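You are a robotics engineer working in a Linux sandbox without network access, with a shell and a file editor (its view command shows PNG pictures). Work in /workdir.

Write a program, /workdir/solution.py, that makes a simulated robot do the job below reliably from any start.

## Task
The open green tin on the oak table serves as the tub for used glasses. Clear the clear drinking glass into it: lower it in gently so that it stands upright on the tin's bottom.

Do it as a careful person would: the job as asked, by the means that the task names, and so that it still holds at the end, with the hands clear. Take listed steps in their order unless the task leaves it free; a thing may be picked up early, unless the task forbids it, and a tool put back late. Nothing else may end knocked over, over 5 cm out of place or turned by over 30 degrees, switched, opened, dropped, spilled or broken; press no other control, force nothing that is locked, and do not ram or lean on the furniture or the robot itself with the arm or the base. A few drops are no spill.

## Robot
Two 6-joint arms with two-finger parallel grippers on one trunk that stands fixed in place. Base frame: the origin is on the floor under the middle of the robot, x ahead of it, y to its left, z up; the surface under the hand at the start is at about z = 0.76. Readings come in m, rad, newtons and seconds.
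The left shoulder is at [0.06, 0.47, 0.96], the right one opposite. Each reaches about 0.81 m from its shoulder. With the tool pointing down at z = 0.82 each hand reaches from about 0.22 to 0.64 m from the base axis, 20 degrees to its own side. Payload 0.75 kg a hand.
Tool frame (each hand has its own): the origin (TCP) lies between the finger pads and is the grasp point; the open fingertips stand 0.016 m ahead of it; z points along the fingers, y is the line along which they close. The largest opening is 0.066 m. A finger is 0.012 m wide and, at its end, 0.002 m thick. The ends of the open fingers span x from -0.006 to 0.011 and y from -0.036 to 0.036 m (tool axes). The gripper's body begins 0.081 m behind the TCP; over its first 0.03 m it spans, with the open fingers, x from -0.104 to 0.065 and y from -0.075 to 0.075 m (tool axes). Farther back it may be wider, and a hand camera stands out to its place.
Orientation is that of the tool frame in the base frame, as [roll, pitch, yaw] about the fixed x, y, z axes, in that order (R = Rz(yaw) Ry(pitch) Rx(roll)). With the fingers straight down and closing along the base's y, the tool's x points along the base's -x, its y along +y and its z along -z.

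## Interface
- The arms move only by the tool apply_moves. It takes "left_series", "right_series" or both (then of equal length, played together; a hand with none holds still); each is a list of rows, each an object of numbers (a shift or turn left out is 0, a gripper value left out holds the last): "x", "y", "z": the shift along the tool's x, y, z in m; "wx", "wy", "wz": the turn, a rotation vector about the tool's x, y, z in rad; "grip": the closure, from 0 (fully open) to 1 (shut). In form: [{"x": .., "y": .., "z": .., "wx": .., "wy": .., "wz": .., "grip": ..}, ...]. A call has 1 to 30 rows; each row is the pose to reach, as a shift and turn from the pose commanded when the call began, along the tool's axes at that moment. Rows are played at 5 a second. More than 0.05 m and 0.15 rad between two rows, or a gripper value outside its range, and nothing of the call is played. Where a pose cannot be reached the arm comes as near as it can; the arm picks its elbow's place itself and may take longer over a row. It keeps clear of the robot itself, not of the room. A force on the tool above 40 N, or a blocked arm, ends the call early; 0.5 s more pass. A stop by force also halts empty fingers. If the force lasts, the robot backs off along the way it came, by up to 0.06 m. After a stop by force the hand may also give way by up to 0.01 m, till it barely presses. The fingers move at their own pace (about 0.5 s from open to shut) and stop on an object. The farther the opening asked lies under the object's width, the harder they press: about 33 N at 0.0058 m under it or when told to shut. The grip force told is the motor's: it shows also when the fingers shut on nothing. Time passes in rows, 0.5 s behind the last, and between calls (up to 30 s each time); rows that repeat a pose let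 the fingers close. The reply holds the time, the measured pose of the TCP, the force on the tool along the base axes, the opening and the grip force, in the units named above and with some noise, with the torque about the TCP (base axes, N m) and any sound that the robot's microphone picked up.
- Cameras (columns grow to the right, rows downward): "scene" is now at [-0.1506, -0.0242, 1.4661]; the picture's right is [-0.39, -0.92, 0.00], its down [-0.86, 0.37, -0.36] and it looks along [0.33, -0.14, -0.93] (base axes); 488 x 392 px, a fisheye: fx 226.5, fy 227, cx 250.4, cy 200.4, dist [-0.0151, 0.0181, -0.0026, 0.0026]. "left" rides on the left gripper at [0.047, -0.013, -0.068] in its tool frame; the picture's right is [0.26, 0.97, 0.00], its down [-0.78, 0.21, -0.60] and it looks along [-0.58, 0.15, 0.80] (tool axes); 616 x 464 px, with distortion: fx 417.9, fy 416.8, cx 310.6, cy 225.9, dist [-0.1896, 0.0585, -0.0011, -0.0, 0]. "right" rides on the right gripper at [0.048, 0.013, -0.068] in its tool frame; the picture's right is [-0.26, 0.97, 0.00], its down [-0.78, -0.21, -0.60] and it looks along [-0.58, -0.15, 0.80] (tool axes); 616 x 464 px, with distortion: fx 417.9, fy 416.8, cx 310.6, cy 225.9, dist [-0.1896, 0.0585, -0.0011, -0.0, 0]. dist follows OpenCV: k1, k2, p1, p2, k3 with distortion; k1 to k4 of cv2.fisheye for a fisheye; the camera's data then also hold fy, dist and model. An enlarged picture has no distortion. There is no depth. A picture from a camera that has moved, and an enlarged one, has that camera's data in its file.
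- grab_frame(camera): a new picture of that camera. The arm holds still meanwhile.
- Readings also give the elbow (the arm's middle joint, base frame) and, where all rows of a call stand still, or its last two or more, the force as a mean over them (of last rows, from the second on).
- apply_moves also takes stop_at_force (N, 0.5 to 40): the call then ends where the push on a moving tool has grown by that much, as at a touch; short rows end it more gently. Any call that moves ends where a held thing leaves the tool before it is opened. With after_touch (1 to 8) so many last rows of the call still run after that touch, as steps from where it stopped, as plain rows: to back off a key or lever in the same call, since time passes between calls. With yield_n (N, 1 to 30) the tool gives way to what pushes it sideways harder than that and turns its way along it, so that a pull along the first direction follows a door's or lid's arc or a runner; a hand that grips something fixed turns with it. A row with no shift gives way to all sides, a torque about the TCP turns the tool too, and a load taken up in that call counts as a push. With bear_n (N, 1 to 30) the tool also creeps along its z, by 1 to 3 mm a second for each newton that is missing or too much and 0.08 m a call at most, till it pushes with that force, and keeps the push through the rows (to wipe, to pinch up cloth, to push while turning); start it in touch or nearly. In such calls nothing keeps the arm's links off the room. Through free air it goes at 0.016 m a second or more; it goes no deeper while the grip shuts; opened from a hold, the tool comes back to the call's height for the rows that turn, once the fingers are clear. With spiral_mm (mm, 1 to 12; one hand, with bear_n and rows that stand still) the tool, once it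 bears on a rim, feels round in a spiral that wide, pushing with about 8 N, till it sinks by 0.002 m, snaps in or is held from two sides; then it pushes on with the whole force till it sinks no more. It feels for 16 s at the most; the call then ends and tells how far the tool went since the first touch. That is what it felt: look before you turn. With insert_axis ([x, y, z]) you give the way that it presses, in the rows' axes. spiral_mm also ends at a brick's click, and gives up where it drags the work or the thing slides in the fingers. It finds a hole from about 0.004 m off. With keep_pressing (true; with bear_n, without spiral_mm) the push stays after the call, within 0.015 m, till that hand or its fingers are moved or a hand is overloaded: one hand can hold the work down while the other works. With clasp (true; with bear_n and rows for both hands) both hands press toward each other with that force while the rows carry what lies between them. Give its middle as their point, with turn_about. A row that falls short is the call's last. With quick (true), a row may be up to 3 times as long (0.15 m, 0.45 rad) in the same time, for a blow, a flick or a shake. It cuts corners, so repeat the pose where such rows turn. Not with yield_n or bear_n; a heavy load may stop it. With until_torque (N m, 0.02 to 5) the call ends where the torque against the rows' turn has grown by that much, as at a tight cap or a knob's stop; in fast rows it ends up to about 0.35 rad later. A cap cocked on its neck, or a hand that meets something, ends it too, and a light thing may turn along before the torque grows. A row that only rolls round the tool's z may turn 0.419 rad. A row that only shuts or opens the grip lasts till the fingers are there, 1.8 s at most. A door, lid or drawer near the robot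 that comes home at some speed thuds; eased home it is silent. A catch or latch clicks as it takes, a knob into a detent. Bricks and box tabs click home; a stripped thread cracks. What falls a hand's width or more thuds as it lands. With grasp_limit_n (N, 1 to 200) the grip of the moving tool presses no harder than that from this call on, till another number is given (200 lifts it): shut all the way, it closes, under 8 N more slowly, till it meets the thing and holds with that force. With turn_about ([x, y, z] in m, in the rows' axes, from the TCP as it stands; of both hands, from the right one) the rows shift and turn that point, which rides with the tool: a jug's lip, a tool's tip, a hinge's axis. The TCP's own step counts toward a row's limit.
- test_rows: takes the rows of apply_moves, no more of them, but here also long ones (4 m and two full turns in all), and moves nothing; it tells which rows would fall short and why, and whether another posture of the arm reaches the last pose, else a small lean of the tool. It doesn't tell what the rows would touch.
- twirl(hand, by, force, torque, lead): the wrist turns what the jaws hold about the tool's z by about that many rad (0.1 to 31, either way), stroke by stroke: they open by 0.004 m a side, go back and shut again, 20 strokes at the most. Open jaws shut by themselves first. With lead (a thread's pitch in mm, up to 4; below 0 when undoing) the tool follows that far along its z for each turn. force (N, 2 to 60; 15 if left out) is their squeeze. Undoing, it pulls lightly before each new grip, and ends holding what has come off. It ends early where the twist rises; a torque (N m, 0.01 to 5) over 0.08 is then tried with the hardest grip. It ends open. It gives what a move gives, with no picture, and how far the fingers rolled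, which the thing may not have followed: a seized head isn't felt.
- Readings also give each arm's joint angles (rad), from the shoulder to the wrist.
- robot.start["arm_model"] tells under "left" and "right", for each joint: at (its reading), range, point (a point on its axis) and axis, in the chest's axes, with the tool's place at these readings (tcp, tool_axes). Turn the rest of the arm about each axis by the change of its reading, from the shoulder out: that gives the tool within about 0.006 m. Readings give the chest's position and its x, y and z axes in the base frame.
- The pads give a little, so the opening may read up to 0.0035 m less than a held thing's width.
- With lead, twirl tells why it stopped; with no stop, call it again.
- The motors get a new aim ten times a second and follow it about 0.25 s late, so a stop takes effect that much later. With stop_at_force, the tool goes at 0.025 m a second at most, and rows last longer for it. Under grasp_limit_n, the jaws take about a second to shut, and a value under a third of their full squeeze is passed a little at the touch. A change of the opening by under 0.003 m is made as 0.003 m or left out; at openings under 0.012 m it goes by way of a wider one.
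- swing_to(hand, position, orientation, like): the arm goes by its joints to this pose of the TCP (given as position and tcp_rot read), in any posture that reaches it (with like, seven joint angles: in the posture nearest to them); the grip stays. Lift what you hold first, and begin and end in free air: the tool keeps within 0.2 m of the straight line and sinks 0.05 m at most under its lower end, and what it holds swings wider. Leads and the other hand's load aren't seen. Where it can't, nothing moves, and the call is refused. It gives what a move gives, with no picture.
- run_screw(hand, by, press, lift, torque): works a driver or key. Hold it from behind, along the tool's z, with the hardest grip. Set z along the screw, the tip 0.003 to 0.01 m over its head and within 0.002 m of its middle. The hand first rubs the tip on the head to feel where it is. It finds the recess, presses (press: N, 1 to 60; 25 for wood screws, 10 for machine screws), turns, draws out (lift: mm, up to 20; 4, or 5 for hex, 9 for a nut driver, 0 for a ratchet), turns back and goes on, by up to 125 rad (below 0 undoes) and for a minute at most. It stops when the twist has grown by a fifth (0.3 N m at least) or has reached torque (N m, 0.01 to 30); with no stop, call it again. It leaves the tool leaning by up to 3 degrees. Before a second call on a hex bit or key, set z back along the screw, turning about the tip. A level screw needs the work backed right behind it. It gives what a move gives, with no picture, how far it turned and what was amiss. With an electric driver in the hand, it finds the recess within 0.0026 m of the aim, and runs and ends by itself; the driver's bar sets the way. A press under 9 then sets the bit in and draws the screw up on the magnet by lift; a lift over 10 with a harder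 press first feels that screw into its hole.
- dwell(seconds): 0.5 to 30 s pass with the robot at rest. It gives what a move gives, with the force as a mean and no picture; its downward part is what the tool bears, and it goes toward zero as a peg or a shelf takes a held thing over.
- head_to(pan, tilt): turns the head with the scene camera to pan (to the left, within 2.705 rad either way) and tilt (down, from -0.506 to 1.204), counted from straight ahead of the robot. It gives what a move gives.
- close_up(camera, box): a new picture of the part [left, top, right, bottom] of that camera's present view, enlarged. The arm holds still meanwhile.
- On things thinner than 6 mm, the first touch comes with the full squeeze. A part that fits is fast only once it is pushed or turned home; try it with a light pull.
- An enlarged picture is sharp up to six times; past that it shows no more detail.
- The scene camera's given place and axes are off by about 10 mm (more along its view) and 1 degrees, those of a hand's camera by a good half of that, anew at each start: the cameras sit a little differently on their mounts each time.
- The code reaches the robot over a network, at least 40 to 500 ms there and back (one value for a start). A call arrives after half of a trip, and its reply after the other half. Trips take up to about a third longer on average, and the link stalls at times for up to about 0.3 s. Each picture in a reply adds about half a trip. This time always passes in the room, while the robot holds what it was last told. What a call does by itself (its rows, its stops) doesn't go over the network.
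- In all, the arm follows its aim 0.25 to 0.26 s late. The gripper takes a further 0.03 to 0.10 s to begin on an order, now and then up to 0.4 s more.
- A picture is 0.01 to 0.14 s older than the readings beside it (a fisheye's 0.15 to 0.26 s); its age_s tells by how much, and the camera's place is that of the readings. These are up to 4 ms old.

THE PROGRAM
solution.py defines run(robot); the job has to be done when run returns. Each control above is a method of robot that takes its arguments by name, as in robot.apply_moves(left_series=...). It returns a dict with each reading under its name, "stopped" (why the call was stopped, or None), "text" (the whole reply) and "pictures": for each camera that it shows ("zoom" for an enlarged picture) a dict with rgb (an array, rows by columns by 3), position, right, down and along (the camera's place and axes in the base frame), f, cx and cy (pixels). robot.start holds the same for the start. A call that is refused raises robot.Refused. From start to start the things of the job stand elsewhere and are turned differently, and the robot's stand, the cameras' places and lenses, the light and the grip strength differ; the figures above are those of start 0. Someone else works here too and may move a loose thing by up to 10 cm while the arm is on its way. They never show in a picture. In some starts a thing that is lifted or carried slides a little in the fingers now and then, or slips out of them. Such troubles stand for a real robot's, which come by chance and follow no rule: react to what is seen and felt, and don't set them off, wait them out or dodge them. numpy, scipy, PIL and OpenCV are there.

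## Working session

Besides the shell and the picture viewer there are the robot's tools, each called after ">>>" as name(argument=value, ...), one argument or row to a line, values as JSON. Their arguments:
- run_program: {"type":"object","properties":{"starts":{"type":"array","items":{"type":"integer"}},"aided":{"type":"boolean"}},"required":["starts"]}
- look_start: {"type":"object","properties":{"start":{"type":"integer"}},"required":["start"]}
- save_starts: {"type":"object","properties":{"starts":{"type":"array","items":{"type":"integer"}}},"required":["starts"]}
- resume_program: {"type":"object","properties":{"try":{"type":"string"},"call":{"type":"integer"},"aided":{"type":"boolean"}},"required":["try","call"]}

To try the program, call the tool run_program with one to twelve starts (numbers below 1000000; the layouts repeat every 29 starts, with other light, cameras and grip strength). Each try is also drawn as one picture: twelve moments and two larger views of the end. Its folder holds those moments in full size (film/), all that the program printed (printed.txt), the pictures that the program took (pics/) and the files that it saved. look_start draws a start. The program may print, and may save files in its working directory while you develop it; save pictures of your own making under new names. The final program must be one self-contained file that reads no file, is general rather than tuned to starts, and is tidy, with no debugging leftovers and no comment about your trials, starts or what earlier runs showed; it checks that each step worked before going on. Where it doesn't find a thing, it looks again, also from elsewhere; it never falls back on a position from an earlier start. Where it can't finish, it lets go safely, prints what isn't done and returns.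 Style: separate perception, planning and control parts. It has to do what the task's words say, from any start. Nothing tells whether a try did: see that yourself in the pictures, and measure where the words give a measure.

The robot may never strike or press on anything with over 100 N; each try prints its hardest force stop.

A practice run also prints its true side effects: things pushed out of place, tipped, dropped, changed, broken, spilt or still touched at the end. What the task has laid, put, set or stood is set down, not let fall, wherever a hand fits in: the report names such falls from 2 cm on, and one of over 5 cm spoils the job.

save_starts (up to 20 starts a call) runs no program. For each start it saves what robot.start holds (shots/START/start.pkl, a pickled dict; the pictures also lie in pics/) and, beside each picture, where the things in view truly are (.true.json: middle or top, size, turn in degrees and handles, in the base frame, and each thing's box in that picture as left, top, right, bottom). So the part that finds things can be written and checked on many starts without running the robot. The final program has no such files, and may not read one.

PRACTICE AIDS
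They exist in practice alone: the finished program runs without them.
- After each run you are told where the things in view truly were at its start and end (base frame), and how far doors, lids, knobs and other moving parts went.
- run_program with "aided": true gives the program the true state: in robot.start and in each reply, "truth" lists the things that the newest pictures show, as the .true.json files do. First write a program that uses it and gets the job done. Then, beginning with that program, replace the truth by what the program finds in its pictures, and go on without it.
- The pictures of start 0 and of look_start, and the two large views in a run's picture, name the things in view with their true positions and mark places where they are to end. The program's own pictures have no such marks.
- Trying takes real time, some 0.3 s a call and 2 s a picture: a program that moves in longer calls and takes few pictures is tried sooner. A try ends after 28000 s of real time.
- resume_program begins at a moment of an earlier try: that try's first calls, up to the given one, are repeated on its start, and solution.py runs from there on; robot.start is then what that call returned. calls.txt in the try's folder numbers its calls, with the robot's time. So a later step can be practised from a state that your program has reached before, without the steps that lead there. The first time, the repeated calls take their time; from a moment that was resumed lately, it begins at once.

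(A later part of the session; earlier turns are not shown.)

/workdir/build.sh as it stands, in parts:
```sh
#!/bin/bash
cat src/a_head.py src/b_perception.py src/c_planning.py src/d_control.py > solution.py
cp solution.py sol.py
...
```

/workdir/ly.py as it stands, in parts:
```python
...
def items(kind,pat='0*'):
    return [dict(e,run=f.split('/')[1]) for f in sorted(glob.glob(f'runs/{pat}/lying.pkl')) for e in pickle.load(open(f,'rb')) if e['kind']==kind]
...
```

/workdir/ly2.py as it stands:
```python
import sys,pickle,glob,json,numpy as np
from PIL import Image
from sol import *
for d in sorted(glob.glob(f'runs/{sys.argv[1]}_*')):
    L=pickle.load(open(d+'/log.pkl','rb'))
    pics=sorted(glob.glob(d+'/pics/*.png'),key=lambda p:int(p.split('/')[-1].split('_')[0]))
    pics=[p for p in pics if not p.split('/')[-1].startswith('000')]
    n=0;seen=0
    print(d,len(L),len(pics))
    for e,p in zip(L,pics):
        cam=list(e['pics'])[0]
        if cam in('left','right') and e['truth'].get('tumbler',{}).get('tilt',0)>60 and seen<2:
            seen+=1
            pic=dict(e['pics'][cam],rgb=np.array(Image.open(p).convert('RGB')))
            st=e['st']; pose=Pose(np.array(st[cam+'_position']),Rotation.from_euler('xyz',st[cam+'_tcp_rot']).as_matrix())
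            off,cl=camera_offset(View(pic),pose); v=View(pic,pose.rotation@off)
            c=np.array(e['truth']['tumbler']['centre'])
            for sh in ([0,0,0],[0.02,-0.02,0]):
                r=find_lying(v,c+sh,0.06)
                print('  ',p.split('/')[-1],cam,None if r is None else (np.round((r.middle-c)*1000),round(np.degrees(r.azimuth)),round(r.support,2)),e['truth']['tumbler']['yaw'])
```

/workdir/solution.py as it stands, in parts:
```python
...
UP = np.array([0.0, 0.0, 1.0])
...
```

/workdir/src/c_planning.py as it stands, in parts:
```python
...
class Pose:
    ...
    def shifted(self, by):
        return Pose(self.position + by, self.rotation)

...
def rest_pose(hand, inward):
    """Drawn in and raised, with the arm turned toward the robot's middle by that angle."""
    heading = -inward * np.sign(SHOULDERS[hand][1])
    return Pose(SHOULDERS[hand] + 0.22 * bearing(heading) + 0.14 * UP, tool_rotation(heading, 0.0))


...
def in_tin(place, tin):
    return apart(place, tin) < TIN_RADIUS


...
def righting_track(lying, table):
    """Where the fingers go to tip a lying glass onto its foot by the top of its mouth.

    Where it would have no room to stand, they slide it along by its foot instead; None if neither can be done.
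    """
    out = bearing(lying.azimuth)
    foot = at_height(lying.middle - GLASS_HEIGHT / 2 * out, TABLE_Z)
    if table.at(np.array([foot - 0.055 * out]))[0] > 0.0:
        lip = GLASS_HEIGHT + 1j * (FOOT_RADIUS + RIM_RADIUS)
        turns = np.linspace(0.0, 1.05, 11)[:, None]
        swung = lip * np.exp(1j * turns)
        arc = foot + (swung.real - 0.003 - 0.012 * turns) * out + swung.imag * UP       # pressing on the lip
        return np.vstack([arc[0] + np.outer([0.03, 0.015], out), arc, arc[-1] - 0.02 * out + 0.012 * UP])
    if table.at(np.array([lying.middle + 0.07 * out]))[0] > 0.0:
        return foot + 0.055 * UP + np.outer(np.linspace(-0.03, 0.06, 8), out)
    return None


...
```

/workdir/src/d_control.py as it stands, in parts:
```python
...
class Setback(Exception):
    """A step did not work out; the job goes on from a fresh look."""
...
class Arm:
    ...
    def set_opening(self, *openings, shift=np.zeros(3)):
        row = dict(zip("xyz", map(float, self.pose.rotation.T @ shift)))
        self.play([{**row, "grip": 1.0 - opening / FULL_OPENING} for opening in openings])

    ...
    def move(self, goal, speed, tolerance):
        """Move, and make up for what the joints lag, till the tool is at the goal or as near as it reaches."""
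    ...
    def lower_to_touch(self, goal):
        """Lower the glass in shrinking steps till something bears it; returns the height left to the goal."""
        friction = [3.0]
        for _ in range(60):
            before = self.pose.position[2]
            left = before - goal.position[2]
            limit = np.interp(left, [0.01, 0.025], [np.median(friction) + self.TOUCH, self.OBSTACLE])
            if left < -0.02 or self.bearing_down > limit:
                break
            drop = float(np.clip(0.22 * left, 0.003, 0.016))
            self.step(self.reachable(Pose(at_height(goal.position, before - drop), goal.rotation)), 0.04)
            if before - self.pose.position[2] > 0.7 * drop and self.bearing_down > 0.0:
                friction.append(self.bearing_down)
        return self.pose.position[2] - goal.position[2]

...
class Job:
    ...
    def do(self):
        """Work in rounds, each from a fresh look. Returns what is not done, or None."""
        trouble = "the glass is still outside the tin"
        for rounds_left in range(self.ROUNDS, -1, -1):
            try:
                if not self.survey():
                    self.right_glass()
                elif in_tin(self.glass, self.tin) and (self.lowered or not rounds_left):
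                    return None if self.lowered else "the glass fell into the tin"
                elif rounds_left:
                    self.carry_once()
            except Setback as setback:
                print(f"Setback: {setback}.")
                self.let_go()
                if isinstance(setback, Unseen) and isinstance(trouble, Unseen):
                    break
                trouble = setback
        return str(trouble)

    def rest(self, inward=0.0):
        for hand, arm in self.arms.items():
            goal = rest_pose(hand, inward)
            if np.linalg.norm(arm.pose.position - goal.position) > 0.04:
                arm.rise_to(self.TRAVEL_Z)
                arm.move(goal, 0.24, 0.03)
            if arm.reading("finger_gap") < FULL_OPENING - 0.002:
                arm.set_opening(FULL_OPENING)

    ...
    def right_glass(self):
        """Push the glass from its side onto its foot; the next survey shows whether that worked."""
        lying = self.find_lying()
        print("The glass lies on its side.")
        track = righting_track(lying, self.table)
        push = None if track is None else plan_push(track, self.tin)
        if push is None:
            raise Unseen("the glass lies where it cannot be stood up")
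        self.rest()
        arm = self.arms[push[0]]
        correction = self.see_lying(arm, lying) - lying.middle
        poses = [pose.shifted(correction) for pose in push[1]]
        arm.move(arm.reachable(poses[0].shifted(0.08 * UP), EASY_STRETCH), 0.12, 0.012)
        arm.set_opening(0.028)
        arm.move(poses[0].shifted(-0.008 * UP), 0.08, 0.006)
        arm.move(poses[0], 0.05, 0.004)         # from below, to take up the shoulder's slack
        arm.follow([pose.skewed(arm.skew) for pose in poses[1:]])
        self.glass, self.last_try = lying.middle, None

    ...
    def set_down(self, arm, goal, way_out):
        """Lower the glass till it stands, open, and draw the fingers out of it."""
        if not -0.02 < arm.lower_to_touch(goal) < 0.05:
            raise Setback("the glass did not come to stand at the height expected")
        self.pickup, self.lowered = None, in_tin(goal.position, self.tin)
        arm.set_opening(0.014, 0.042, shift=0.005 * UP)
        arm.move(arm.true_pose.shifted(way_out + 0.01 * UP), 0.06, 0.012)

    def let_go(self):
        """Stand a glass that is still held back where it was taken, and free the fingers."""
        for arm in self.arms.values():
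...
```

>>> run_program(
  starts=[0,24,26,13,17,18,19,20],
  aided=true,
)

```text
start 0: the program ran to its end; ended at 370 s after 283 calls; force stops 0; side effects: none; picture: runs/031_start0/film.png
truly, at the start (base frame, m): tumbler middle [0.324, -0.087, 0.806], turned 30.0 degrees; games tin middle [0.419, 0.112, 0.802], turned -92.0 degrees; remote power key middle [0.506, 0.272, 0.784], slid to -0.0 (shut 0.0, open 0.002); remote louder key middle [0.54, 0.27, 0.784], slid to -0.0 (shut 0.0, open 0.002); remote channel key middle [0.54, 0.29, 0.784], slid to -0.0 (shut 0.0, open 0.002); remote quieter key middle [0.564, 0.27, 0.784], slid to -0.0 (shut 0.0, open 0.002); remote mute key middle [0.564, 0.29, 0.784], slid to -0.0 (shut 0.0, open 0.002); television remote middle [0.575, 0.28, 0.772], turned 180.0 degrees; left table drawer middle [0.46, 0.3, 0.65], slid to 0.0 (shut 0.0, open 0.33); sponge middle [0.65, 0.4, 0.776]; lid middle [0.42, 0.55, 0.777], turned 90.0 degrees
truly, at the end (base frame, m): tumbler middle [0.414, 0.089, 0.81], turned 50.0 degrees; games tin middle [0.419, 0.112, 0.802], turned -92.0 degrees; lid middle [0.42, 0.55, 0.777], turned 90.0 degrees; teaspoon middle [0.546, -0.44, 0.767], turned 170.0 degrees; mug middle [0.556, -0.56, 0.807], turned -120.0 degrees; remote power key middle [0.506, 0.272, 0.784], slid to -0.0 (shut 0.0, open 0.002); remote channel key middle [0.54, 0.29, 0.784], slid to -0.0 (shut 0.0, open 0.002)
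truly, parts that move: remote power key slides from 0 (shut) to 2 (open) mm: -0 at the start, -0 to -0 on the way, -0 at the end; remote louder key slides from 0 (shut) to 2 (open) mm: -0 at the start, -0 to -0 on the way, -0 at the end; remote channel key slides from 0 (shut) to 2 (open) mm: -0 at the start, -0 to -0 on the way, -0 at the end; remote quieter key slides from 0 (shut) to 2 (open) mm: -0 at the start, -0 to -0 on the way, -0 at the end; remote mute key slides from 0 (shut) to 2 (open) mm: -0 at the start, -0 to -0 on the way, -0 at the end; left table drawer slides from 0 (shut) to 330 (open) mm: 0 at the start, 0 to 0 on the way, 0 at the end; right table drawer slides from 0 (shut) to 330 (open) mm: 0 at the start, 0 to 0 on the way, 0 at the end; spray trigger turns from 0 (shut) to 20 (open) degrees: -0 at the start, -0 to -0 on the way, -0 at the end

start 24: the program ran to its end; ended at 182 s after 174 calls; force stops 0; side effects: none; picture: runs/031_start24/film.png
truly, at the start (base frame, m): tumbler middle [0.641, 0.344, 0.806], turned 49.0 degrees; games tin middle [0.542, 0.641, 0.802], turned -97.0 degrees
truly, at the end (base frame, m): tumbler middle [0.542, 0.632, 0.81], turned 91.0 degrees; games tin middle [0.542, 0.641, 0.802], turned -97.0 degrees; remote power key middle [0.427, 0.812, 0.784], slid to -0.0 (shut 0.0, open 0.002)
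truly, parts that move: remote power key slides from 0 (shut) to 2 (open) mm: -0 at the start, -0 to -0 on the way, -0 at the end; remote louder key slides from 0 (shut) to 2 (open) mm: -0 at the start, -0 to -0 on the way, -0 at the end; remote channel key slides from 0 (shut) to 2 (open) mm: -0 at the start, -0 to -0 on the way, -0 at the end; remote quieter key slides from 0 (shut) to 2 (open) mm: -0 at the start, -0 to -0 on the way, -0 at the end; remote mute key slides from 0 (shut) to 2 (open) mm: -0 at the start, -0 to -0 on the way, -0 at the end; right table drawer slides from 0 (shut) to 330 (open) mm: 0 at the start, 0 to 0 on the way, 0 at the end; left table drawer slides from 0 (shut) to 330 (open) mm: 0 at the start, 0 to 0 on the way, 0 at the end

start 26: the program ran to its end; ended at 196 s after 191 calls; force stops 0; side effects: none; picture: runs/031_start26/film.png
truly, at the start (base frame, m): tumbler middle [0.391, -0.656, 0.806], turned -100.0 degrees; games tin middle [0.612, -0.405, 0.802], turned 49.0 degrees
truly, at the end (base frame, m): tumbler middle [0.612, -0.397, 0.81], turned -128.0 degrees; games tin middle [0.612, -0.405, 0.802], turned 49.0 degrees
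truly, parts that move: remote power key slides from 0 (shut) to 2 (open) mm: -0 at the start, -0 to -0 on the way, -0 at the end; remote louder key slides from 0 (shut) to 2 (open) mm: -0 at the start, -0 to -0 on the way, -0 at the end; remote channel key slides from 0 (shut) to 2 (open) mm: -0 at the start, -0 to -0 on the way, -0 at the end; remote quieter key slides from 0 (shut) to 2 (open) mm: -0 at the start, -0 to -0 on the way, -0 at the end; remote mute key slides from 0 (shut) to 2 (open) mm: -0 at the start, -0 to -0 on the way, -0 at the end; left table drawer slides from 0 (shut) to 330 (open) mm: 0 at the start, 0 to 0 on the way, 0 at the end; right table drawer slides from 0 (shut) to 330 (open) mm: 0 at the start, 0 to 0 on the way, 0 at the end

start 13: the program ran to its end; ended at 181 s after 188 calls; force stops 0; side effects: none; picture: runs/031_start13/film.png
truly, at the start (base frame, m): tumbler middle [0.425, -0.175, 0.806], turned 115.0 degrees; games tin middle [0.449, 0.076, 0.802], turned -86.0 degrees; remote louder key middle [0.618, 0.37, 0.784], slid to -0.0 (shut 0.0, open 0.002)
truly, at the end (base frame, m): tumbler middle [0.43, 0.078, 0.81], turned 74.0 degrees; games tin middle [0.449, 0.076, 0.802], turned -86.0 degrees; lid middle [0.37, 0.65, 0.777], turned 90.0 degrees; remote power key middle [0.584, 0.372, 0.784], slid to -0.0 (shut 0.0, open 0.002)
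truly, parts that move: remote louder key slides from 0 (shut) to 2 (open) mm: -0 at the start, -0 to -0 on the way, -0 at the end; remote power key slides from 0 (shut) to 2 (open) mm: -0 at the start, -0 to -0 on the way, -0 at the end; right table drawer slides from 0 (shut) to 330 (open) mm: 0 at the start, 0 to 0 on the way, 0 at the end; remote quieter key slides from 0 (shut) to 2 (open) mm: -0 at the start, -0 to -0 on the way, -0 at the end; remote mute key slides from 0 (shut) to 2 (open) mm: -0 at the start, -0 to -0 on the way, -0 at the end

start 17: the program ran to its end; ended at 202 s after 199 calls; force stops 0; side effects: none; picture: runs/031_start17/film.png
truly, at the start (base frame, m): tumbler middle [0.509, -0.225, 0.806], turned 13.0 degrees; games tin middle [0.318, 0.058, 0.802], turned 67.0 degrees; remote power key middle [0.55, 0.236, 0.784], slid to -0.0 (shut 0.0, open 0.002); remote louder key middle [0.584, 0.234, 0.784], slid to -0.0 (shut 0.0, open 0.002); remote channel key middle [0.584, 0.254, 0.784], slid to -0.0 (shut 0.0, open 0.002); remote quieter key middle [0.608, 0.234, 0.784], slid to -0.0 (shut 0.0, open 0.002); remote mute key middle [0.608, 0.254, 0.784], slid to -0.0 (shut 0.0, open 0.002); television remote middle [0.619, 0.244, 0.772], turned 180.0 degrees
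truly, at the end (base frame, m): tumbler middle [0.321, 0.062, 0.81], turned 27.0 degrees; games tin middle [0.318, 0.058, 0.802], turned 67.0 degrees; lid middle [0.37, 0.55, 0.777], turned 90.0 degrees; teaspoon middle [0.59, -0.476, 0.767], turned 170.0 degrees
truly, parts that move: remote power key slides from 0 (shut) to 2 (open) mm: -0 at the start, -0 to -0 on the way, -0 at the end; remote louder key slides from 0 (shut) to 2 (open) mm: -0 at the start, -0 to -0 on the way, -0 at the end; remote channel key slides from 0 (shut) to 2 (open) mm: -0 at the start, -0 to -0 on the way, -0 at the end; remote quieter key slides from 0 (shut) to 2 (open) mm: -0 at the start, -0 to -0 on the way, -0 at the end; remote mute key slides from 0 (shut) to 2 (open) mm: -0 at the start, -0 to -0 on the way, -0 at the end; spray trigger turns from 0 (shut) to 20 (open) degrees: -0 at the start, -0 to -0 on the way, -0 at the end

start 18: the program ran to its end; ended at 1625 s after 1469 calls; force stops 5, the hardest at 44 N; side effects: tumbler is still touched; picture: runs/031_start18/film.png
truly, at the start (base frame, m): tumbler middle [0.423, -0.165, 0.806], turned 103.0 degrees; games tin middle [0.371, 0.129, 0.802], turned 138.0 degrees; remote power key middle [0.579, 0.172, 0.784], slid to -0.0 (shut 0.0, open 0.002); remote channel key middle [0.613, 0.19, 0.784], slid to -0.0 (shut 0.0, open 0.002); remote louder key middle [0.613, 0.17, 0.784], slid to -0.0 (shut 0.0, open 0.002); lid middle [0.37, 0.45, 0.777], turned 90.0 degrees; sponge middle [0.6, 0.3, 0.776]; remote mute key middle [0.637, 0.19, 0.784], slid to -0.0 (shut 0.0, open 0.002); remote quieter key middle [0.637, 0.17, 0.784], slid to -0.0 (shut 0.0, open 0.002); television remote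 middle [0.648, 0.18, 0.772], turned 180.0 degrees; coaster middle [0.62, 0.42, 0.763], turned -90.0 degrees
truly, at the end (base frame, m): tumbler middle [0.421, -0.111, 0.797], turned 109.0 degrees; games tin middle [0.371, 0.129, 0.802], turned 138.0 degrees; lid middle [0.37, 0.45, 0.777], turned 90.0 degrees; remote power key middle [0.579, 0.172, 0.784], slid to -0.0 (shut 0.0, open 0.002); remote louder key middle [0.613, 0.17, 0.784], slid to -0.0 (shut 0.0, open 0.002); remote channel key middle [0.613, 0.19, 0.784], slid to -0.0 (shut 0.0, open 0.002); remote quieter key middle [0.637, 0.17, 0.784], slid to -0.0 (shut 0.0, open 0.002); remote mute key middle [0.637, 0.19, 0.784], slid to -0.0 (shut 0.0, open 0.002); television remote middle [0.648, 0.18, 0.772], turned 180.0 degrees; surface cleaner spray middle [0.62, 0.57, 0.895], turned -90.0 degrees; yellow tulip middle [0.808, -0.124, 0.768], turned 95.0 degrees
truly, parts that move: remote power key slides from 0 (shut) to 2 (open) mm: -0 at the start, -0 to -0 on the way, -0 at the end; remote channel key slides from 0 (shut) to 2 (open) mm: -0 at the start, -0 to -0 on the way, -0 at the end; remote louder key slides from 0 (shut) to 2 (open) mm: -0 at the start, -0 to -0 on the way, -0 at the end; remote mute key slides from 0 (shut) to 2 (open) mm: -0 at the start, -0 to -0 on the way, -0 at the end; remote quieter key slides from 0 (shut) to 2 (open) mm: -0 at the start, -0 to -0 on the way, -0 at the end; spray trigger turns from 0 (shut) to 20 (open) degrees: -0 at the start, -0 to -0 on the way, -0 at the end; left table drawer slides from 0 (shut) to 330 (open) mm: 0 at the start, 0 to 0 on the way, 0 at the end

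start 19: the program ran to its end; ended at 264 s after 182 calls; force stops 0; side effects: none; picture: runs/031_start19/film.png
truly, at the start (base frame, m): tumbler middle [0.386, -0.124, 0.806], turned -7.0 degrees; games tin middle [0.469, 0.146, 0.802], turned -26.0 degrees; remote power key middle [0.505, 0.322, 0.784], slid to -0.0 (shut 0.0, open 0.002); remote louder key middle [0.539, 0.32, 0.784], slid to -0.0 (shut 0.0, open 0.002); remote channel key middle [0.539, 0.34, 0.784], slid to -0.0 (shut 0.0, open 0.002); teaspoon middle [0.545, -0.39, 0.767], turned 170.0 degrees; remote quieter key middle [0.563, 0.32, 0.784], slid to -0.0 (shut 0.0, open 0.002); remote mute key middle [0.563, 0.34, 0.784], slid to -0.0 (shut 0.0, open 0.002); television remote middle [0.574, 0.33, 0.772], turned 180.0 degrees
truly, at the end (base frame, m): tumbler middle [0.393, 0.189, 0.81], turned -4.0 degrees; games tin middle [0.402, 0.195, 0.802], turned -26.0 degrees; lid middle [0.42, 0.6, 0.777], turned 90.0 degrees; mug middle [0.555, -0.51, 0.807], turned -120.0 degrees; remote power key middle [0.505, 0.322, 0.784], slid to -0.0 (shut 0.0, open 0.002); teaspoon middle [0.545, -0.39, 0.767], turned 170.0 degrees; remote channel key middle [0.539, 0.34, 0.784], slid to -0.0 (shut 0.0, open 0.002); remote louder key middle [0.539, 0.32, 0.784], slid to -0.0 (shut 0.0, open 0.002); mug middle [0.555, -0.67, 0.807], turned -70.0 degrees; remote mute key middle [0.563, 0.34, 0.784], slid to -0.0 (shut 0.0, open 0.002)
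truly, parts that move: remote power key slides from 0 (shut) to 2 (open) mm: -0 at the start, -0 to -0 on the way, -0 at the end; remote louder key slides from 0 (shut) to 2 (open) mm: -0 at the start, -0 to -0 on the way, -0 at the end; remote channel key slides from 0 (shut) to 2 (open) mm: -0 at the start, -0 to -0 on the way, -0 at the end; remote quieter key slides from 0 (shut) to 2 (open) mm: -0 at the start, -0 to -0 on the way, -0 at the end; remote mute key slides from 0 (shut) to 2 (open) mm: -0 at the start, -0 to -0 on the way, -0 at the end; left table drawer slides from 0 (shut) to 330 (open) mm: 0 at the start, 0 to 0 on the way, 0 at the end; right table drawer slides from 0 (shut) to 330 (open) mm: 0 at the start, 0 to 0 on the way, 0 at the end

start 20: the program ran to its end; ended at 214 s after 184 calls; force stops 0; side effects: none; picture: runs/031_start20/film.png
truly, at the start (base frame, m): tumbler middle [0.38, -0.151, 0.806], turned 99.0 degrees; games tin middle [0.419, 0.091, 0.802], turned -100.0 degrees; remote power key middle [0.63, 0.322, 0.784], slid to -0.0 (shut 0.0, open 0.002); remote louder key middle [0.664, 0.32, 0.784], slid to -0.0 (shut 0.0, open 0.002); remote channel key middle [0.664, 0.34, 0.784], slid to -0.0 (shut 0.0, open 0.002); left table drawer middle [0.46, 0.35, 0.65], slid to 0.0 (shut 0.0, open 0.33); remote quieter key middle [0.688, 0.32, 0.784], slid to -0.0 (shut 0.0, open 0.002); remote mute key middle [0.688, 0.34, 0.784], slid to -0.0 (shut 0.0, open 0.002); television remote middle [0.699, 0.33, 0.772], turned 180.0 degrees
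truly, at the end (base frame, m): tumbler middle [0.404, 0.089, 0.81], turned 68.0 degrees; games tin middle [0.419, 0.091, 0.802], turned -100.0 degrees; lid middle [0.42, 0.6, 0.777], turned 90.0 degrees
truly, parts that move: remote power key slides from 0 (shut) to 2 (open) mm: -0 at the start, -0 to -0 on the way, -0 at the end; remote louder key slides from 0 (shut) to 2 (open) mm: -0 at the start, -0 to -0 on the way, -0 at the end; remote channel key slides from 0 (shut) to 2 (open) mm: -0 at the start, -0 to -0 on the way, -0 at the end; left table drawer slides from 0 (shut) to 330 (open) mm: 0 at the start, 0 to 0 on the way, 0 at the end; remote quieter key slides from 0 (shut) to 2 (open) mm: -0 at the start, -0 to -0 on the way, -0 at the end; remote mute key slides from 0 (shut) to 2 (open) mm: -0 at the start, -0 to -0 on the way, -0 at the end; right table drawer slides from 0 (shut) to 330 (open) mm: 0 at the start, 0 to 0 on the way, 0 at the end
```

```bash
cd /workdir && for s in 0 24 26 13 17 19 20; do echo "== $s"; grep harness runs/031_start$s/out.txt; sed -n '/KNOCKED/,$p' runs/031_start$s/out.txt | grep -E "KNOCKED|lying|Setback|pushed|Done|Not done|fmax|STOPPED" | cut -c1-170 | head -24; done; echo ==18;  sed -n '/KNOCKED/,$p' runs/031_start18/out.txt | grep -E "KNOCKED|lying|Setback|pushed|Done|Not done|fmax|STOPPED" | cut -c1-170 | head -40; grep -E "right_glass|find_lying" runs/031_start18/moves.txt | head -24
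```

```text
== 0
KNOCKED [ 0.336 -0.199  0.798] 87 10.0
  lying (array([ 330, -220,  798]), 278, np.float64(0.65)) truth [0.336, -0.199, 0.798] 10.0
Setback: the right arm does not get to its goal.
  lying (array([ 324, -222,  798]), 278, np.float64(0.66)) truth [0.331, -0.2, 0.798] 11.0
pushed t 284.5
Done: the glass stands upright in the tin.
fmax 31 END [0.414, 0.089, 0.81] 0 [0.419, 0.112, 0.802]
== 24
KNOCKED [0.662 0.446 0.798] 87 143.0
  lying (array([661, 446, 798]), 92, np.float64(0.65)) truth [0.662, 0.446, 0.798] 143.0
pushed t 102.6
Done: the glass stands upright in the tin.
fmax 28 END [0.542, 0.632, 0.81] 0 [0.542, 0.641, 0.802]
== 26
KNOCKED [ 0.312 -0.727  0.798] 87 -138.0
  lying (array([ 314, -731,  798]), 207, np.float64(0.59)) truth [0.312, -0.727, 0.798] -138.0
pushed t 125.5
Done: the glass stands upright in the tin.
fmax 26 END [0.612, -0.397, 0.81] 0 [0.612, -0.405, 0.802]
== 13
KNOCKED [ 0.293 -0.215  0.798] 87 106.0
  lying (array([ 280, -215,  798]), 197, np.float64(0.76)) truth [0.293, -0.215, 0.798] 106.0
pushed t 112.3
Done: the glass stands upright in the tin.
fmax 33 END [0.43, 0.078, 0.81] 0 [0.449, 0.076, 0.802]
== 17
KNOCKED [ 0.563 -0.146  0.798] 87 -32.0
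  lying (array([ 573, -154,  798]), 56, np.float64(0.64)) truth [0.563, -0.146, 0.798] -32.0
pushed t 135.6
Done: the glass stands upright in the tin.
fmax 27 END [0.321, 0.062, 0.81] 0 [0.318, 0.058, 0.802]
== 19
KNOCKED [ 0.47  -0.081  0.798] 87 -59.0
  lying (array([465, -92, 798]), 26, np.float64(0.66)) truth [0.47, -0.081, 0.798] -59.0
pushed t 176.9
Done: the glass stands upright in the tin.
fmax 30 END [0.393, 0.189, 0.81] 0 [0.402, 0.195, 0.802]
== 20
KNOCKED [ 0.381 -0.276  0.798] 87 23.0
  lying (array([ 378, -282,  798]), 266, np.float64(0.55)) truth [0.381, -0.276, 0.798] 23.0
pushed t 139.7
Done: the glass stands upright in the tin.
fmax 31 END [0.404, 0.089, 0.81] 0 [0.419, 0.091, 0.802]
==18
KNOCKED [ 0.408 -0.123  0.798] 87 67.0
  lying (array([ 403, -109,  798]), 154, np.float64(0.81)) truth [0.408, -0.123, 0.798] 67.0
Setback: the right arm does not get to its goal.
  lying (array([ 403, -108,  798]), 154, np.float64(0.81)) truth [0.409, -0.121, 0.798] 67.0
Setback: the right arm does not get to its goal.
  lying (array([ 401, -111,  798]), 154, np.float64(0.78)) truth [0.408, -0.125, 0.797] 67.0
Setback: the right arm does not get to its goal.
  lying (array([ 406, -127,  798]), 180, np.float64(0.85)) truth [0.413, -0.138, 0.798] 93.0
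  STOPPED apply_moves stopped in row 9 (right hand): the force on the tool passed its limit at 40 N (the readings are from after the stop); the commanded pose is now the 
Setback: the right arm was stopped: stopped in row 9 (right hand): the force on the tool passed its limit at 40 N (the readings are from after the stop); the commanded po
  lying (array([ 407, -118,  798]), 178, np.float64(0.82)) truth [0.414, -0.13, 0.797] 93.0
Setback: the right arm does not get to its goal.
  lying (array([409, -90, 798]), 178, np.float64(0.84)) truth [0.414, -0.103, 0.798] -138.0
Setback: the right arm does not get to its goal.
  lying (array([409, -82, 798]), 178, np.float64(0.84)) truth [0.415, -0.094, 0.798] -102.0
Setback: the right arm does not get to its goal.
  lying (array([407, -85, 798]), 184, np.float64(0.81)) truth [0.416, -0.097, 0.797] -100.0
Setback: the right arm does not get to its goal.
  STOPPED apply_moves stopped in row 1 (right hand): the force on the tool passed its limit at 40 N (the readings are from after the stop); the commanded pose is now the 
  lying (array([409, -76, 798]), 183, np.float64(0.83)) truth [0.416, -0.089, 0.798] -93.0
  STOPPED apply_moves stopped in row 9 (right hand): the force on the tool passed its limit at 40 N (the readings are from after the stop); the commanded pose is now the 
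Setback: the right arm was stopped: stopped in row 9 (right hand): the force on the tool passed its limit at 40 N (the readings are from after the stop); the commanded po
  lying (array([409, -90, 798]), 184, np.float64(0.83)) truth [0.416, -0.101, 0.798] -114.0
Setback: the right arm does not get to its goal.
  lying (array([409, -85, 798]), 186, np.float64(0.8)) truth [0.416, -0.097, 0.797] -99.0
Setback: the right arm does not get to its goal.
  lying (array([409, -84, 798]), 184, np.float64(0.8)) truth [0.417, -0.097, 0.797] -99.0
Setback: the right arm does not get to its goal.
  STOPPED apply_moves stopped in row 1 (right hand): the force on the tool passed its limit at 44 N (the readings are from after the stop); the commanded pose is now the 
  lying (array([412, -98, 798]), 186, np.float64(0.82)) truth [0.42, -0.11, 0.798] 113.0
  STOPPED apply_moves stopped in row 9 (right hand): the force on the tool passed its limit at 40 N (the readings are from after the stop); the commanded pose is now the 
Setback: the right arm was stopped: stopped in row 9 (right hand): the force on the tool passed its limit at 40 N (the readings are from after the stop); the commanded po
Not done: the glass was not lowered to stand in the tin (the right arm was stopped: stopped in row 9 (right hand): the force on the tool passed its limit at 40 N (the rea
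fmax 40 END [0.42, -0.102, 0.798] 87 [0.371, 0.129, 0.802]
159.3 left right_glass str 0.404 cmd r -156 z -1 pos [ 279  467 1098] Fr -9.1 Fz -8.5 |F| 12.5 Fb 3.0 gap 0.066 gf 0.1 
163.6 right right_glass str 0.394 cmd r -172 z -0 pos [ 278 -468 1096] Fr -9.7 Fz -8.7 |F| 13.1 Fb 3.7 gap 0.066 gf 0.1 
175.6 right find_lying str 0.457 cmd r 97 z -159 pos [ 348 -146  941] Fr -17.5 Fz -1.8 |F| 17.6 Fb 5.2 gap 0.066 gf 0.1 
180.6 right find_lying str 0.517 cmd r 41 z -17 pos [365 -80 908] Fr -19.2 Fz -1.8 |F| 19.3 Fb 3.3 gap 0.066 gf 0.1 
278.1 left right_glass str 0.402 cmd r -159 z -1 pos [ 278  466 1097] Fr -9.1 Fz -9.4 |F| 13.1 Fb 2.5 gap 0.066 gf 0.0 
282.3 right right_glass str 0.393 cmd r -173 z -0 pos [ 276 -469 1096] Fr -9.8 Fz -8.8 |F| 13.3 Fb 3.8 gap 0.066 gf 0.1 
294.8 right find_lying str 0.460 cmd r 94 z -159 pos [ 351 -146  942] Fr -16.4 Fz -1.4 |F| 16.5 Fb 5.2 gap 0.066 gf 0.1 
299.7 right find_lying str 0.517 cmd r 42 z -18 pos [363 -77 907] Fr -21.8 Fz -1.9 |F| 21.9 Fb 3.9 gap 0.066 gf 0.0 
398.1 left right_glass str 0.404 cmd r -157 z -1 pos [ 279  466 1097] Fr -9.5 Fz -8.6 |F| 12.8 Fb 3.2 gap 0.066 gf 0.0 
402.4 right right_glass str 0.393 cmd r -172 z -1 pos [ 278 -467 1096] Fr -9.7 Fz -8.9 |F| 13.3 Fb 3.6 gap 0.0655 gf 0.0 
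414.8 right find_lying str 0.456 cmd r 95 z -160 pos [ 349 -150  942] Fr -17.2 Fz -1.6 |F| 17.3 Fb 5.3 gap 0.0655 gf 0.1 
419.8 right find_lying str 0.510 cmd r 42 z -19 pos [359 -85 908] Fr -16.8 Fz 0.2 |F| 16.9 Fb 4.7 gap 0.0655 gf 0.0 
518.5 left right_glass str 0.402 cmd r -158 z -2 pos [ 277  467 1098] Fr -10.2 Fz -7.0 |F| 12.5 Fb 4.7 gap 0.066 gf 0.0 
522.8 right right_glass str 0.394 cmd r -173 z 1 pos [ 277 -469 1097] Fr -11.1 Fz -8.0 |F| 13.7 Fb 5.3 gap 0.066 gf 0.1 
534.7 right find_lying str 0.449 cmd r 98 z -159 pos [ 352 -163  941] Fr -17.7 Fz -2.3 |F| 17.8 Fb 5.0 gap 0.066 gf 0.1 
538.7 right find_lying str 0.447 cmd r 37 z -24 pos [ 361 -127  908] Fr -17.3 Fz 0.6 |F| 17.3 Fb 5.8 gap 0.066 gf 0.0 
636.8 left right_glass str 0.403 cmd r -156 z 1 pos [ 278  468 1098] Fr -9.5 Fz -9.6 |F| 13.6 Fb 2.7 gap 0.066 gf 0.1 
641.1 right right_glass str 0.394 cmd r -173 z 1 pos [ 276 -469 1098] Fr -9.0 Fz -7.9 |F| 12.1 Fb 3.6 gap 0.066 gf 0.0 
653.6 right find_lying str 0.454 cmd r 101 z -160 pos [ 353 -156  940] Fr -17.1 Fz -1.8 |F| 17.3 Fb 5.1 gap 0.066 gf 0.0 
657.6 right find_lying str 0.458 cmd r 37 z -23 pos [ 363 -117  907] Fr -18.3 Fz -1.3 |F| 18.4 Fb 4.2 gap 0.066 gf 0.0 
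755.0 left right_glass str 0.404 cmd r -155 z -1 pos [ 278  468 1098] Fr -9.4 Fz -9.2 |F| 13.2 Fb 2.8 gap 0.066 gf 0.1 
759.4 right right_glass str 0.395 cmd r -173 z 1 pos [ 277 -468 1098] Fr -9.5 Fz -9.1 |F| 13.2 Fb 3.4 gap 0.066 gf 0.0 
772.1 right find_lying str 0.475 cmd r 103 z -161 pos [ 356 -127  940] Fr -17.6 Fz -2.8 |F| 17.8 Fb 4.0 gap 0.066 gf 0.1 
776.3 right find_lying str 0.470 cmd r 39 z -21 pos [360 -90 909] Fr -14.6 Fz 0.9 |F| 14.6 Fb 5.1 gap 0.066 gf 0.0 
```

View /workdir/runs/031_start18/film.png

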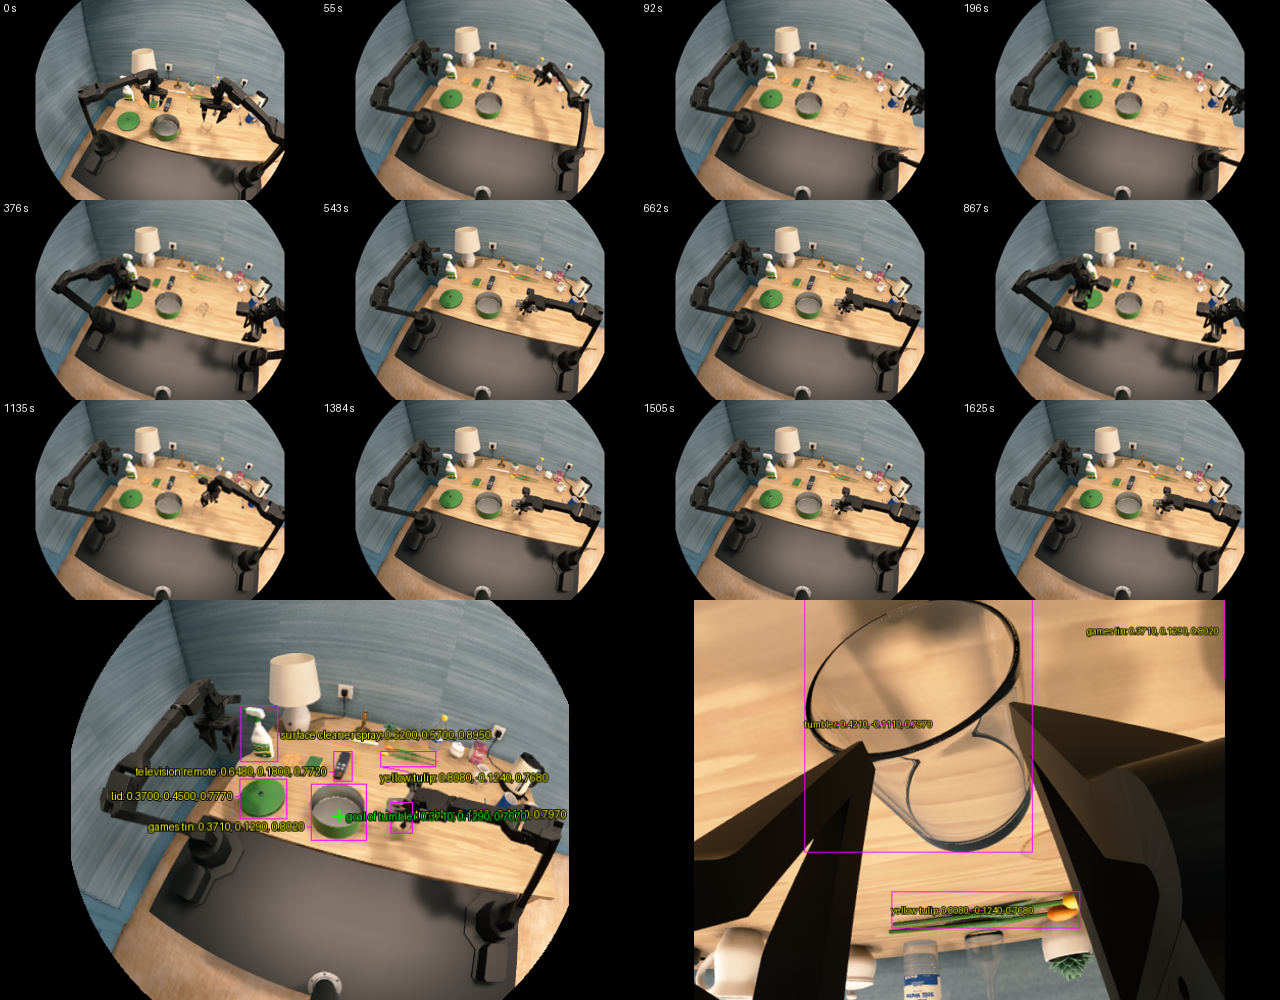

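```bash
cd /workdir && python3 ly2.py 031 | uniq -f2; grep -E "locate|align" runs/031_start18/out.txt | head -3; sed -n '/^180.6/,+12p' runs/031_start18/moves.txt
```

```text
runs/031_start0 194 194
   143_right.png right (array([-2., 16.,  0.]), 279, np.float64(0.63)) 10.0
   143_right.png right (array([-2., 16.,  0.]), 278, np.float64(0.62)) 10.0
   250_right.png right (array([-5., 15.,  0.]), 279, np.float64(0.61)) 11.0
   250_right.png right (array([-3., 16.,  0.]), 279, np.float64(0.61)) 11.0
runs/031_start13 115 115
   137_right.png right (array([-10.,  14.,   0.]), 195, np.float64(0.82)) 106.0
   137_right.png right (array([-10.,  13.,   0.]), 197, np.float64(0.82)) 106.0
runs/031_start17 129 129
   158_right.png right (array([-6., -1.,  0.]), 53, np.float64(0.6)) -32.0
   158_right.png right (array([-7.,  0.,  0.]), 54, np.float64(0.6)) -32.0
runs/031_start18 1250 1250
   169_right.png right (array([12.,  9.,  0.]), 156, np.float64(0.51)) 67.0
   169_right.png right (array([17., 12.,  0.]), 157, np.float64(0.51)) 67.0
   287_right.png right (array([13.,  9.,  0.]), 156, np.float64(0.52)) 67.0
runs/031_start19 108 108
   141_right.png right (array([ -4., -12.,   0.]), 27, np.float64(0.55)) -59.0
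   141_right.png right (array([ -4., -11.,   0.]), 27, np.float64(0.55)) -59.0
runs/031_start20 115 115
   140_right.png right (array([-6., -0.,  0.]), 264, np.float64(0.5)) 23.0
   140_right.png right (array([-5.,  0.,  0.]), 264, np.float64(0.5)) 23.0
runs/031_start24 97 97
   102_left.png left (array([-0.,  1.,  0.]), 94, np.float64(0.58)) 143.0
   102_left.png left (array([1., 0., 0.]), 93, np.float64(0.58)) 143.0
runs/031_start26 117 117
   144_right.png right (array([ 4., -1.,  0.]), 208, np.float64(0.52)) -138.0
   144_right.png right (array([ 3., -1.,  0.]), 207, np.float64(0.52)) -138.0
  locate [367 141 838] err [-4 12 -7] skew [ 4.  -4.3 -1.3] off [-2  5 -5] 0.85
align shift [-1  7  5] tin err [-4 12  0]
180.6 right find_lying str 0.517 cmd r 41 z -17 pos [365 -80 908] Fr -19.2 Fz -1.8 |F| 19.3 Fb 3.3 gap 0.066 gf 0.1 
181.8 right set_opening str 0.517 cmd r 0 z 0 pos [365 -80 908] Fr -19.1 Fz -0.8 |F| 19.1 Fb 4.3 gap 0.0281 gf 0.1 
184.5 right set_opening str 0.505 cmd r 3 z -89 pos [368 -65 855] Fr 17.1 Fz 33.6 |F| 37.9 Fb 30.4 gap 0.0281 gf 0.6 
186.3 right set_opening str 0.504 cmd r 0 z 0 pos [369 -66 855] Fr 3.4 Fz 30.6 |F| 30.9 Fb 29.6 gap 0.0426 gf 1.5 
189.0 right survey str 0.538 cmd r 15 z 134 pos [368 -74 933] Fr -1.7 Fz -9.1 |F| 9.3 Fb -8.2 gap 0.0421 gf 0.1 
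190.7 right survey str 0.543 cmd r 1 z 58 pos [369 -67 992] Fr 0.8 Fz -8.6 |F| 8.6 Fb -8.2 gap 0.0421 gf 0.0 
194.5 right survey str 0.392 cmd r 124 z 87 pos [ 280 -475 1094] Fr 1.8 Fz -9.2 |F| 9.4 Fb -6.4 gap 0.0421 gf 0.2 
195.8 right set_opening str 0.392 cmd r 0 z 0 pos [ 280 -475 1095] Fr 2.8 Fz -6.2 |F| 6.8 Fb -5.6 gap 0.066 gf 0.1 
219.0 left tin_near str 0.402 cmd r -29 z 1 pos [ 250  575 1097] Fr -9.1 Fz -8.2 |F| 12.3 Fb 3.2 gap 0.066 gf 0.1 
221.3 right tin_near str 0.395 cmd r -32 z 6 pos [ 250 -573 1101] Fr -9.4 Fz -10.1 |F| 13.8 Fb 3.0 gap 0.066 gf 0.1 
247.3 left tin_near str 0.403 cmd r -267 z 1 pos [ 122  262 1097] Fr -10.1 Fz -7.9 |F| 12.9 Fb 4.1 gap 0.066 gf 0.1 
252.8 right tin_near str 0.394 cmd r -253 z 2 pos [ 121 -261 1097] Fr -9.8 Fz -10.1 |F| 14.1 Fb 3.0 gap 0.066 gf 0.1 
278.1 left right_glass str 0.402 cmd r -159 z -1 pos [ 278  466 1097] Fr -9.1 Fz -9.4 |F| 13.1 Fb 2.5 gap 0.066 gf 0.0 
```

```bash
cd /workdir && python3 - <<'E'
p='src/c_planning.py'; s=open(p).read()
s=s.replace("arc[0] + np.outer([0.03, 0.015], out), arc,","arc[0] + np.outer([0.055, 0.035, 0.015], out), arc,")
s=s.replace("np.outer(np.linspace(-0.03, 0.06, 8), out)","np.outer(np.linspace(-0.05, 0.06, 9), out)")
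open(p,'w').write(s)
p='src/d_control.py'; s=open(p).read()
s=s.replace('''        arm.move(poses[0].shifted(-0.008 * UP), 0.08, 0.006)
        arm.move(poses[0], 0.05, 0.004)         # from below, to take up the shoulder's slack
''','''        if arm.lower_to_touch(poses[0].shifted(0.012 * UP)) > 0.0:
            raise Setback("the fingers came down on something")
        arm.move(poses[0], 0.05, 0.004)         # from below, to take up the shoulder's slack
''')
s=s.replace('''"""Lower the glass in shrinking steps till something bears it; returns the height left to the goal."""''',
'''"""Sink in shrinking steps to a touch, or 0.02 past the goal; returns the height left to the goal."""''')
s=s.replace('''                trouble = setback
        return str(trouble)
''','''                trouble = setback
        with suppress(Setback):
            self.rest()
        return str(trouble)
''')
s=s.replace('''        for hand, arm in self.arms.items():
            goal = rest_pose(hand, inward)
''','''        for hand, arm in self.arms.items():
            if arm.pinching:
                raise Setback("the glass is still in the hand")
            goal = rest_pose(hand, inward)
''')
s=s.replace('''        self.pickup, self.lowered = None, in_tin(goal.position, self.tin)
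        arm.set_opening(0.014, 0.042, shift=0.005 * UP)
''','''        arm.set_opening(0.014, 0.042, shift=0.005 * UP)
        if arm.pinching:
            raise Setback("the fingers did not open")
        self.pickup, self.lowered = None, in_tin(goal.position, self.tin)
''')
open(p,'w').write(s)
E
./build.sh dev && cat exp6.py >> solution.py && python3 -m py_compile solution.py
```

```text
built
```

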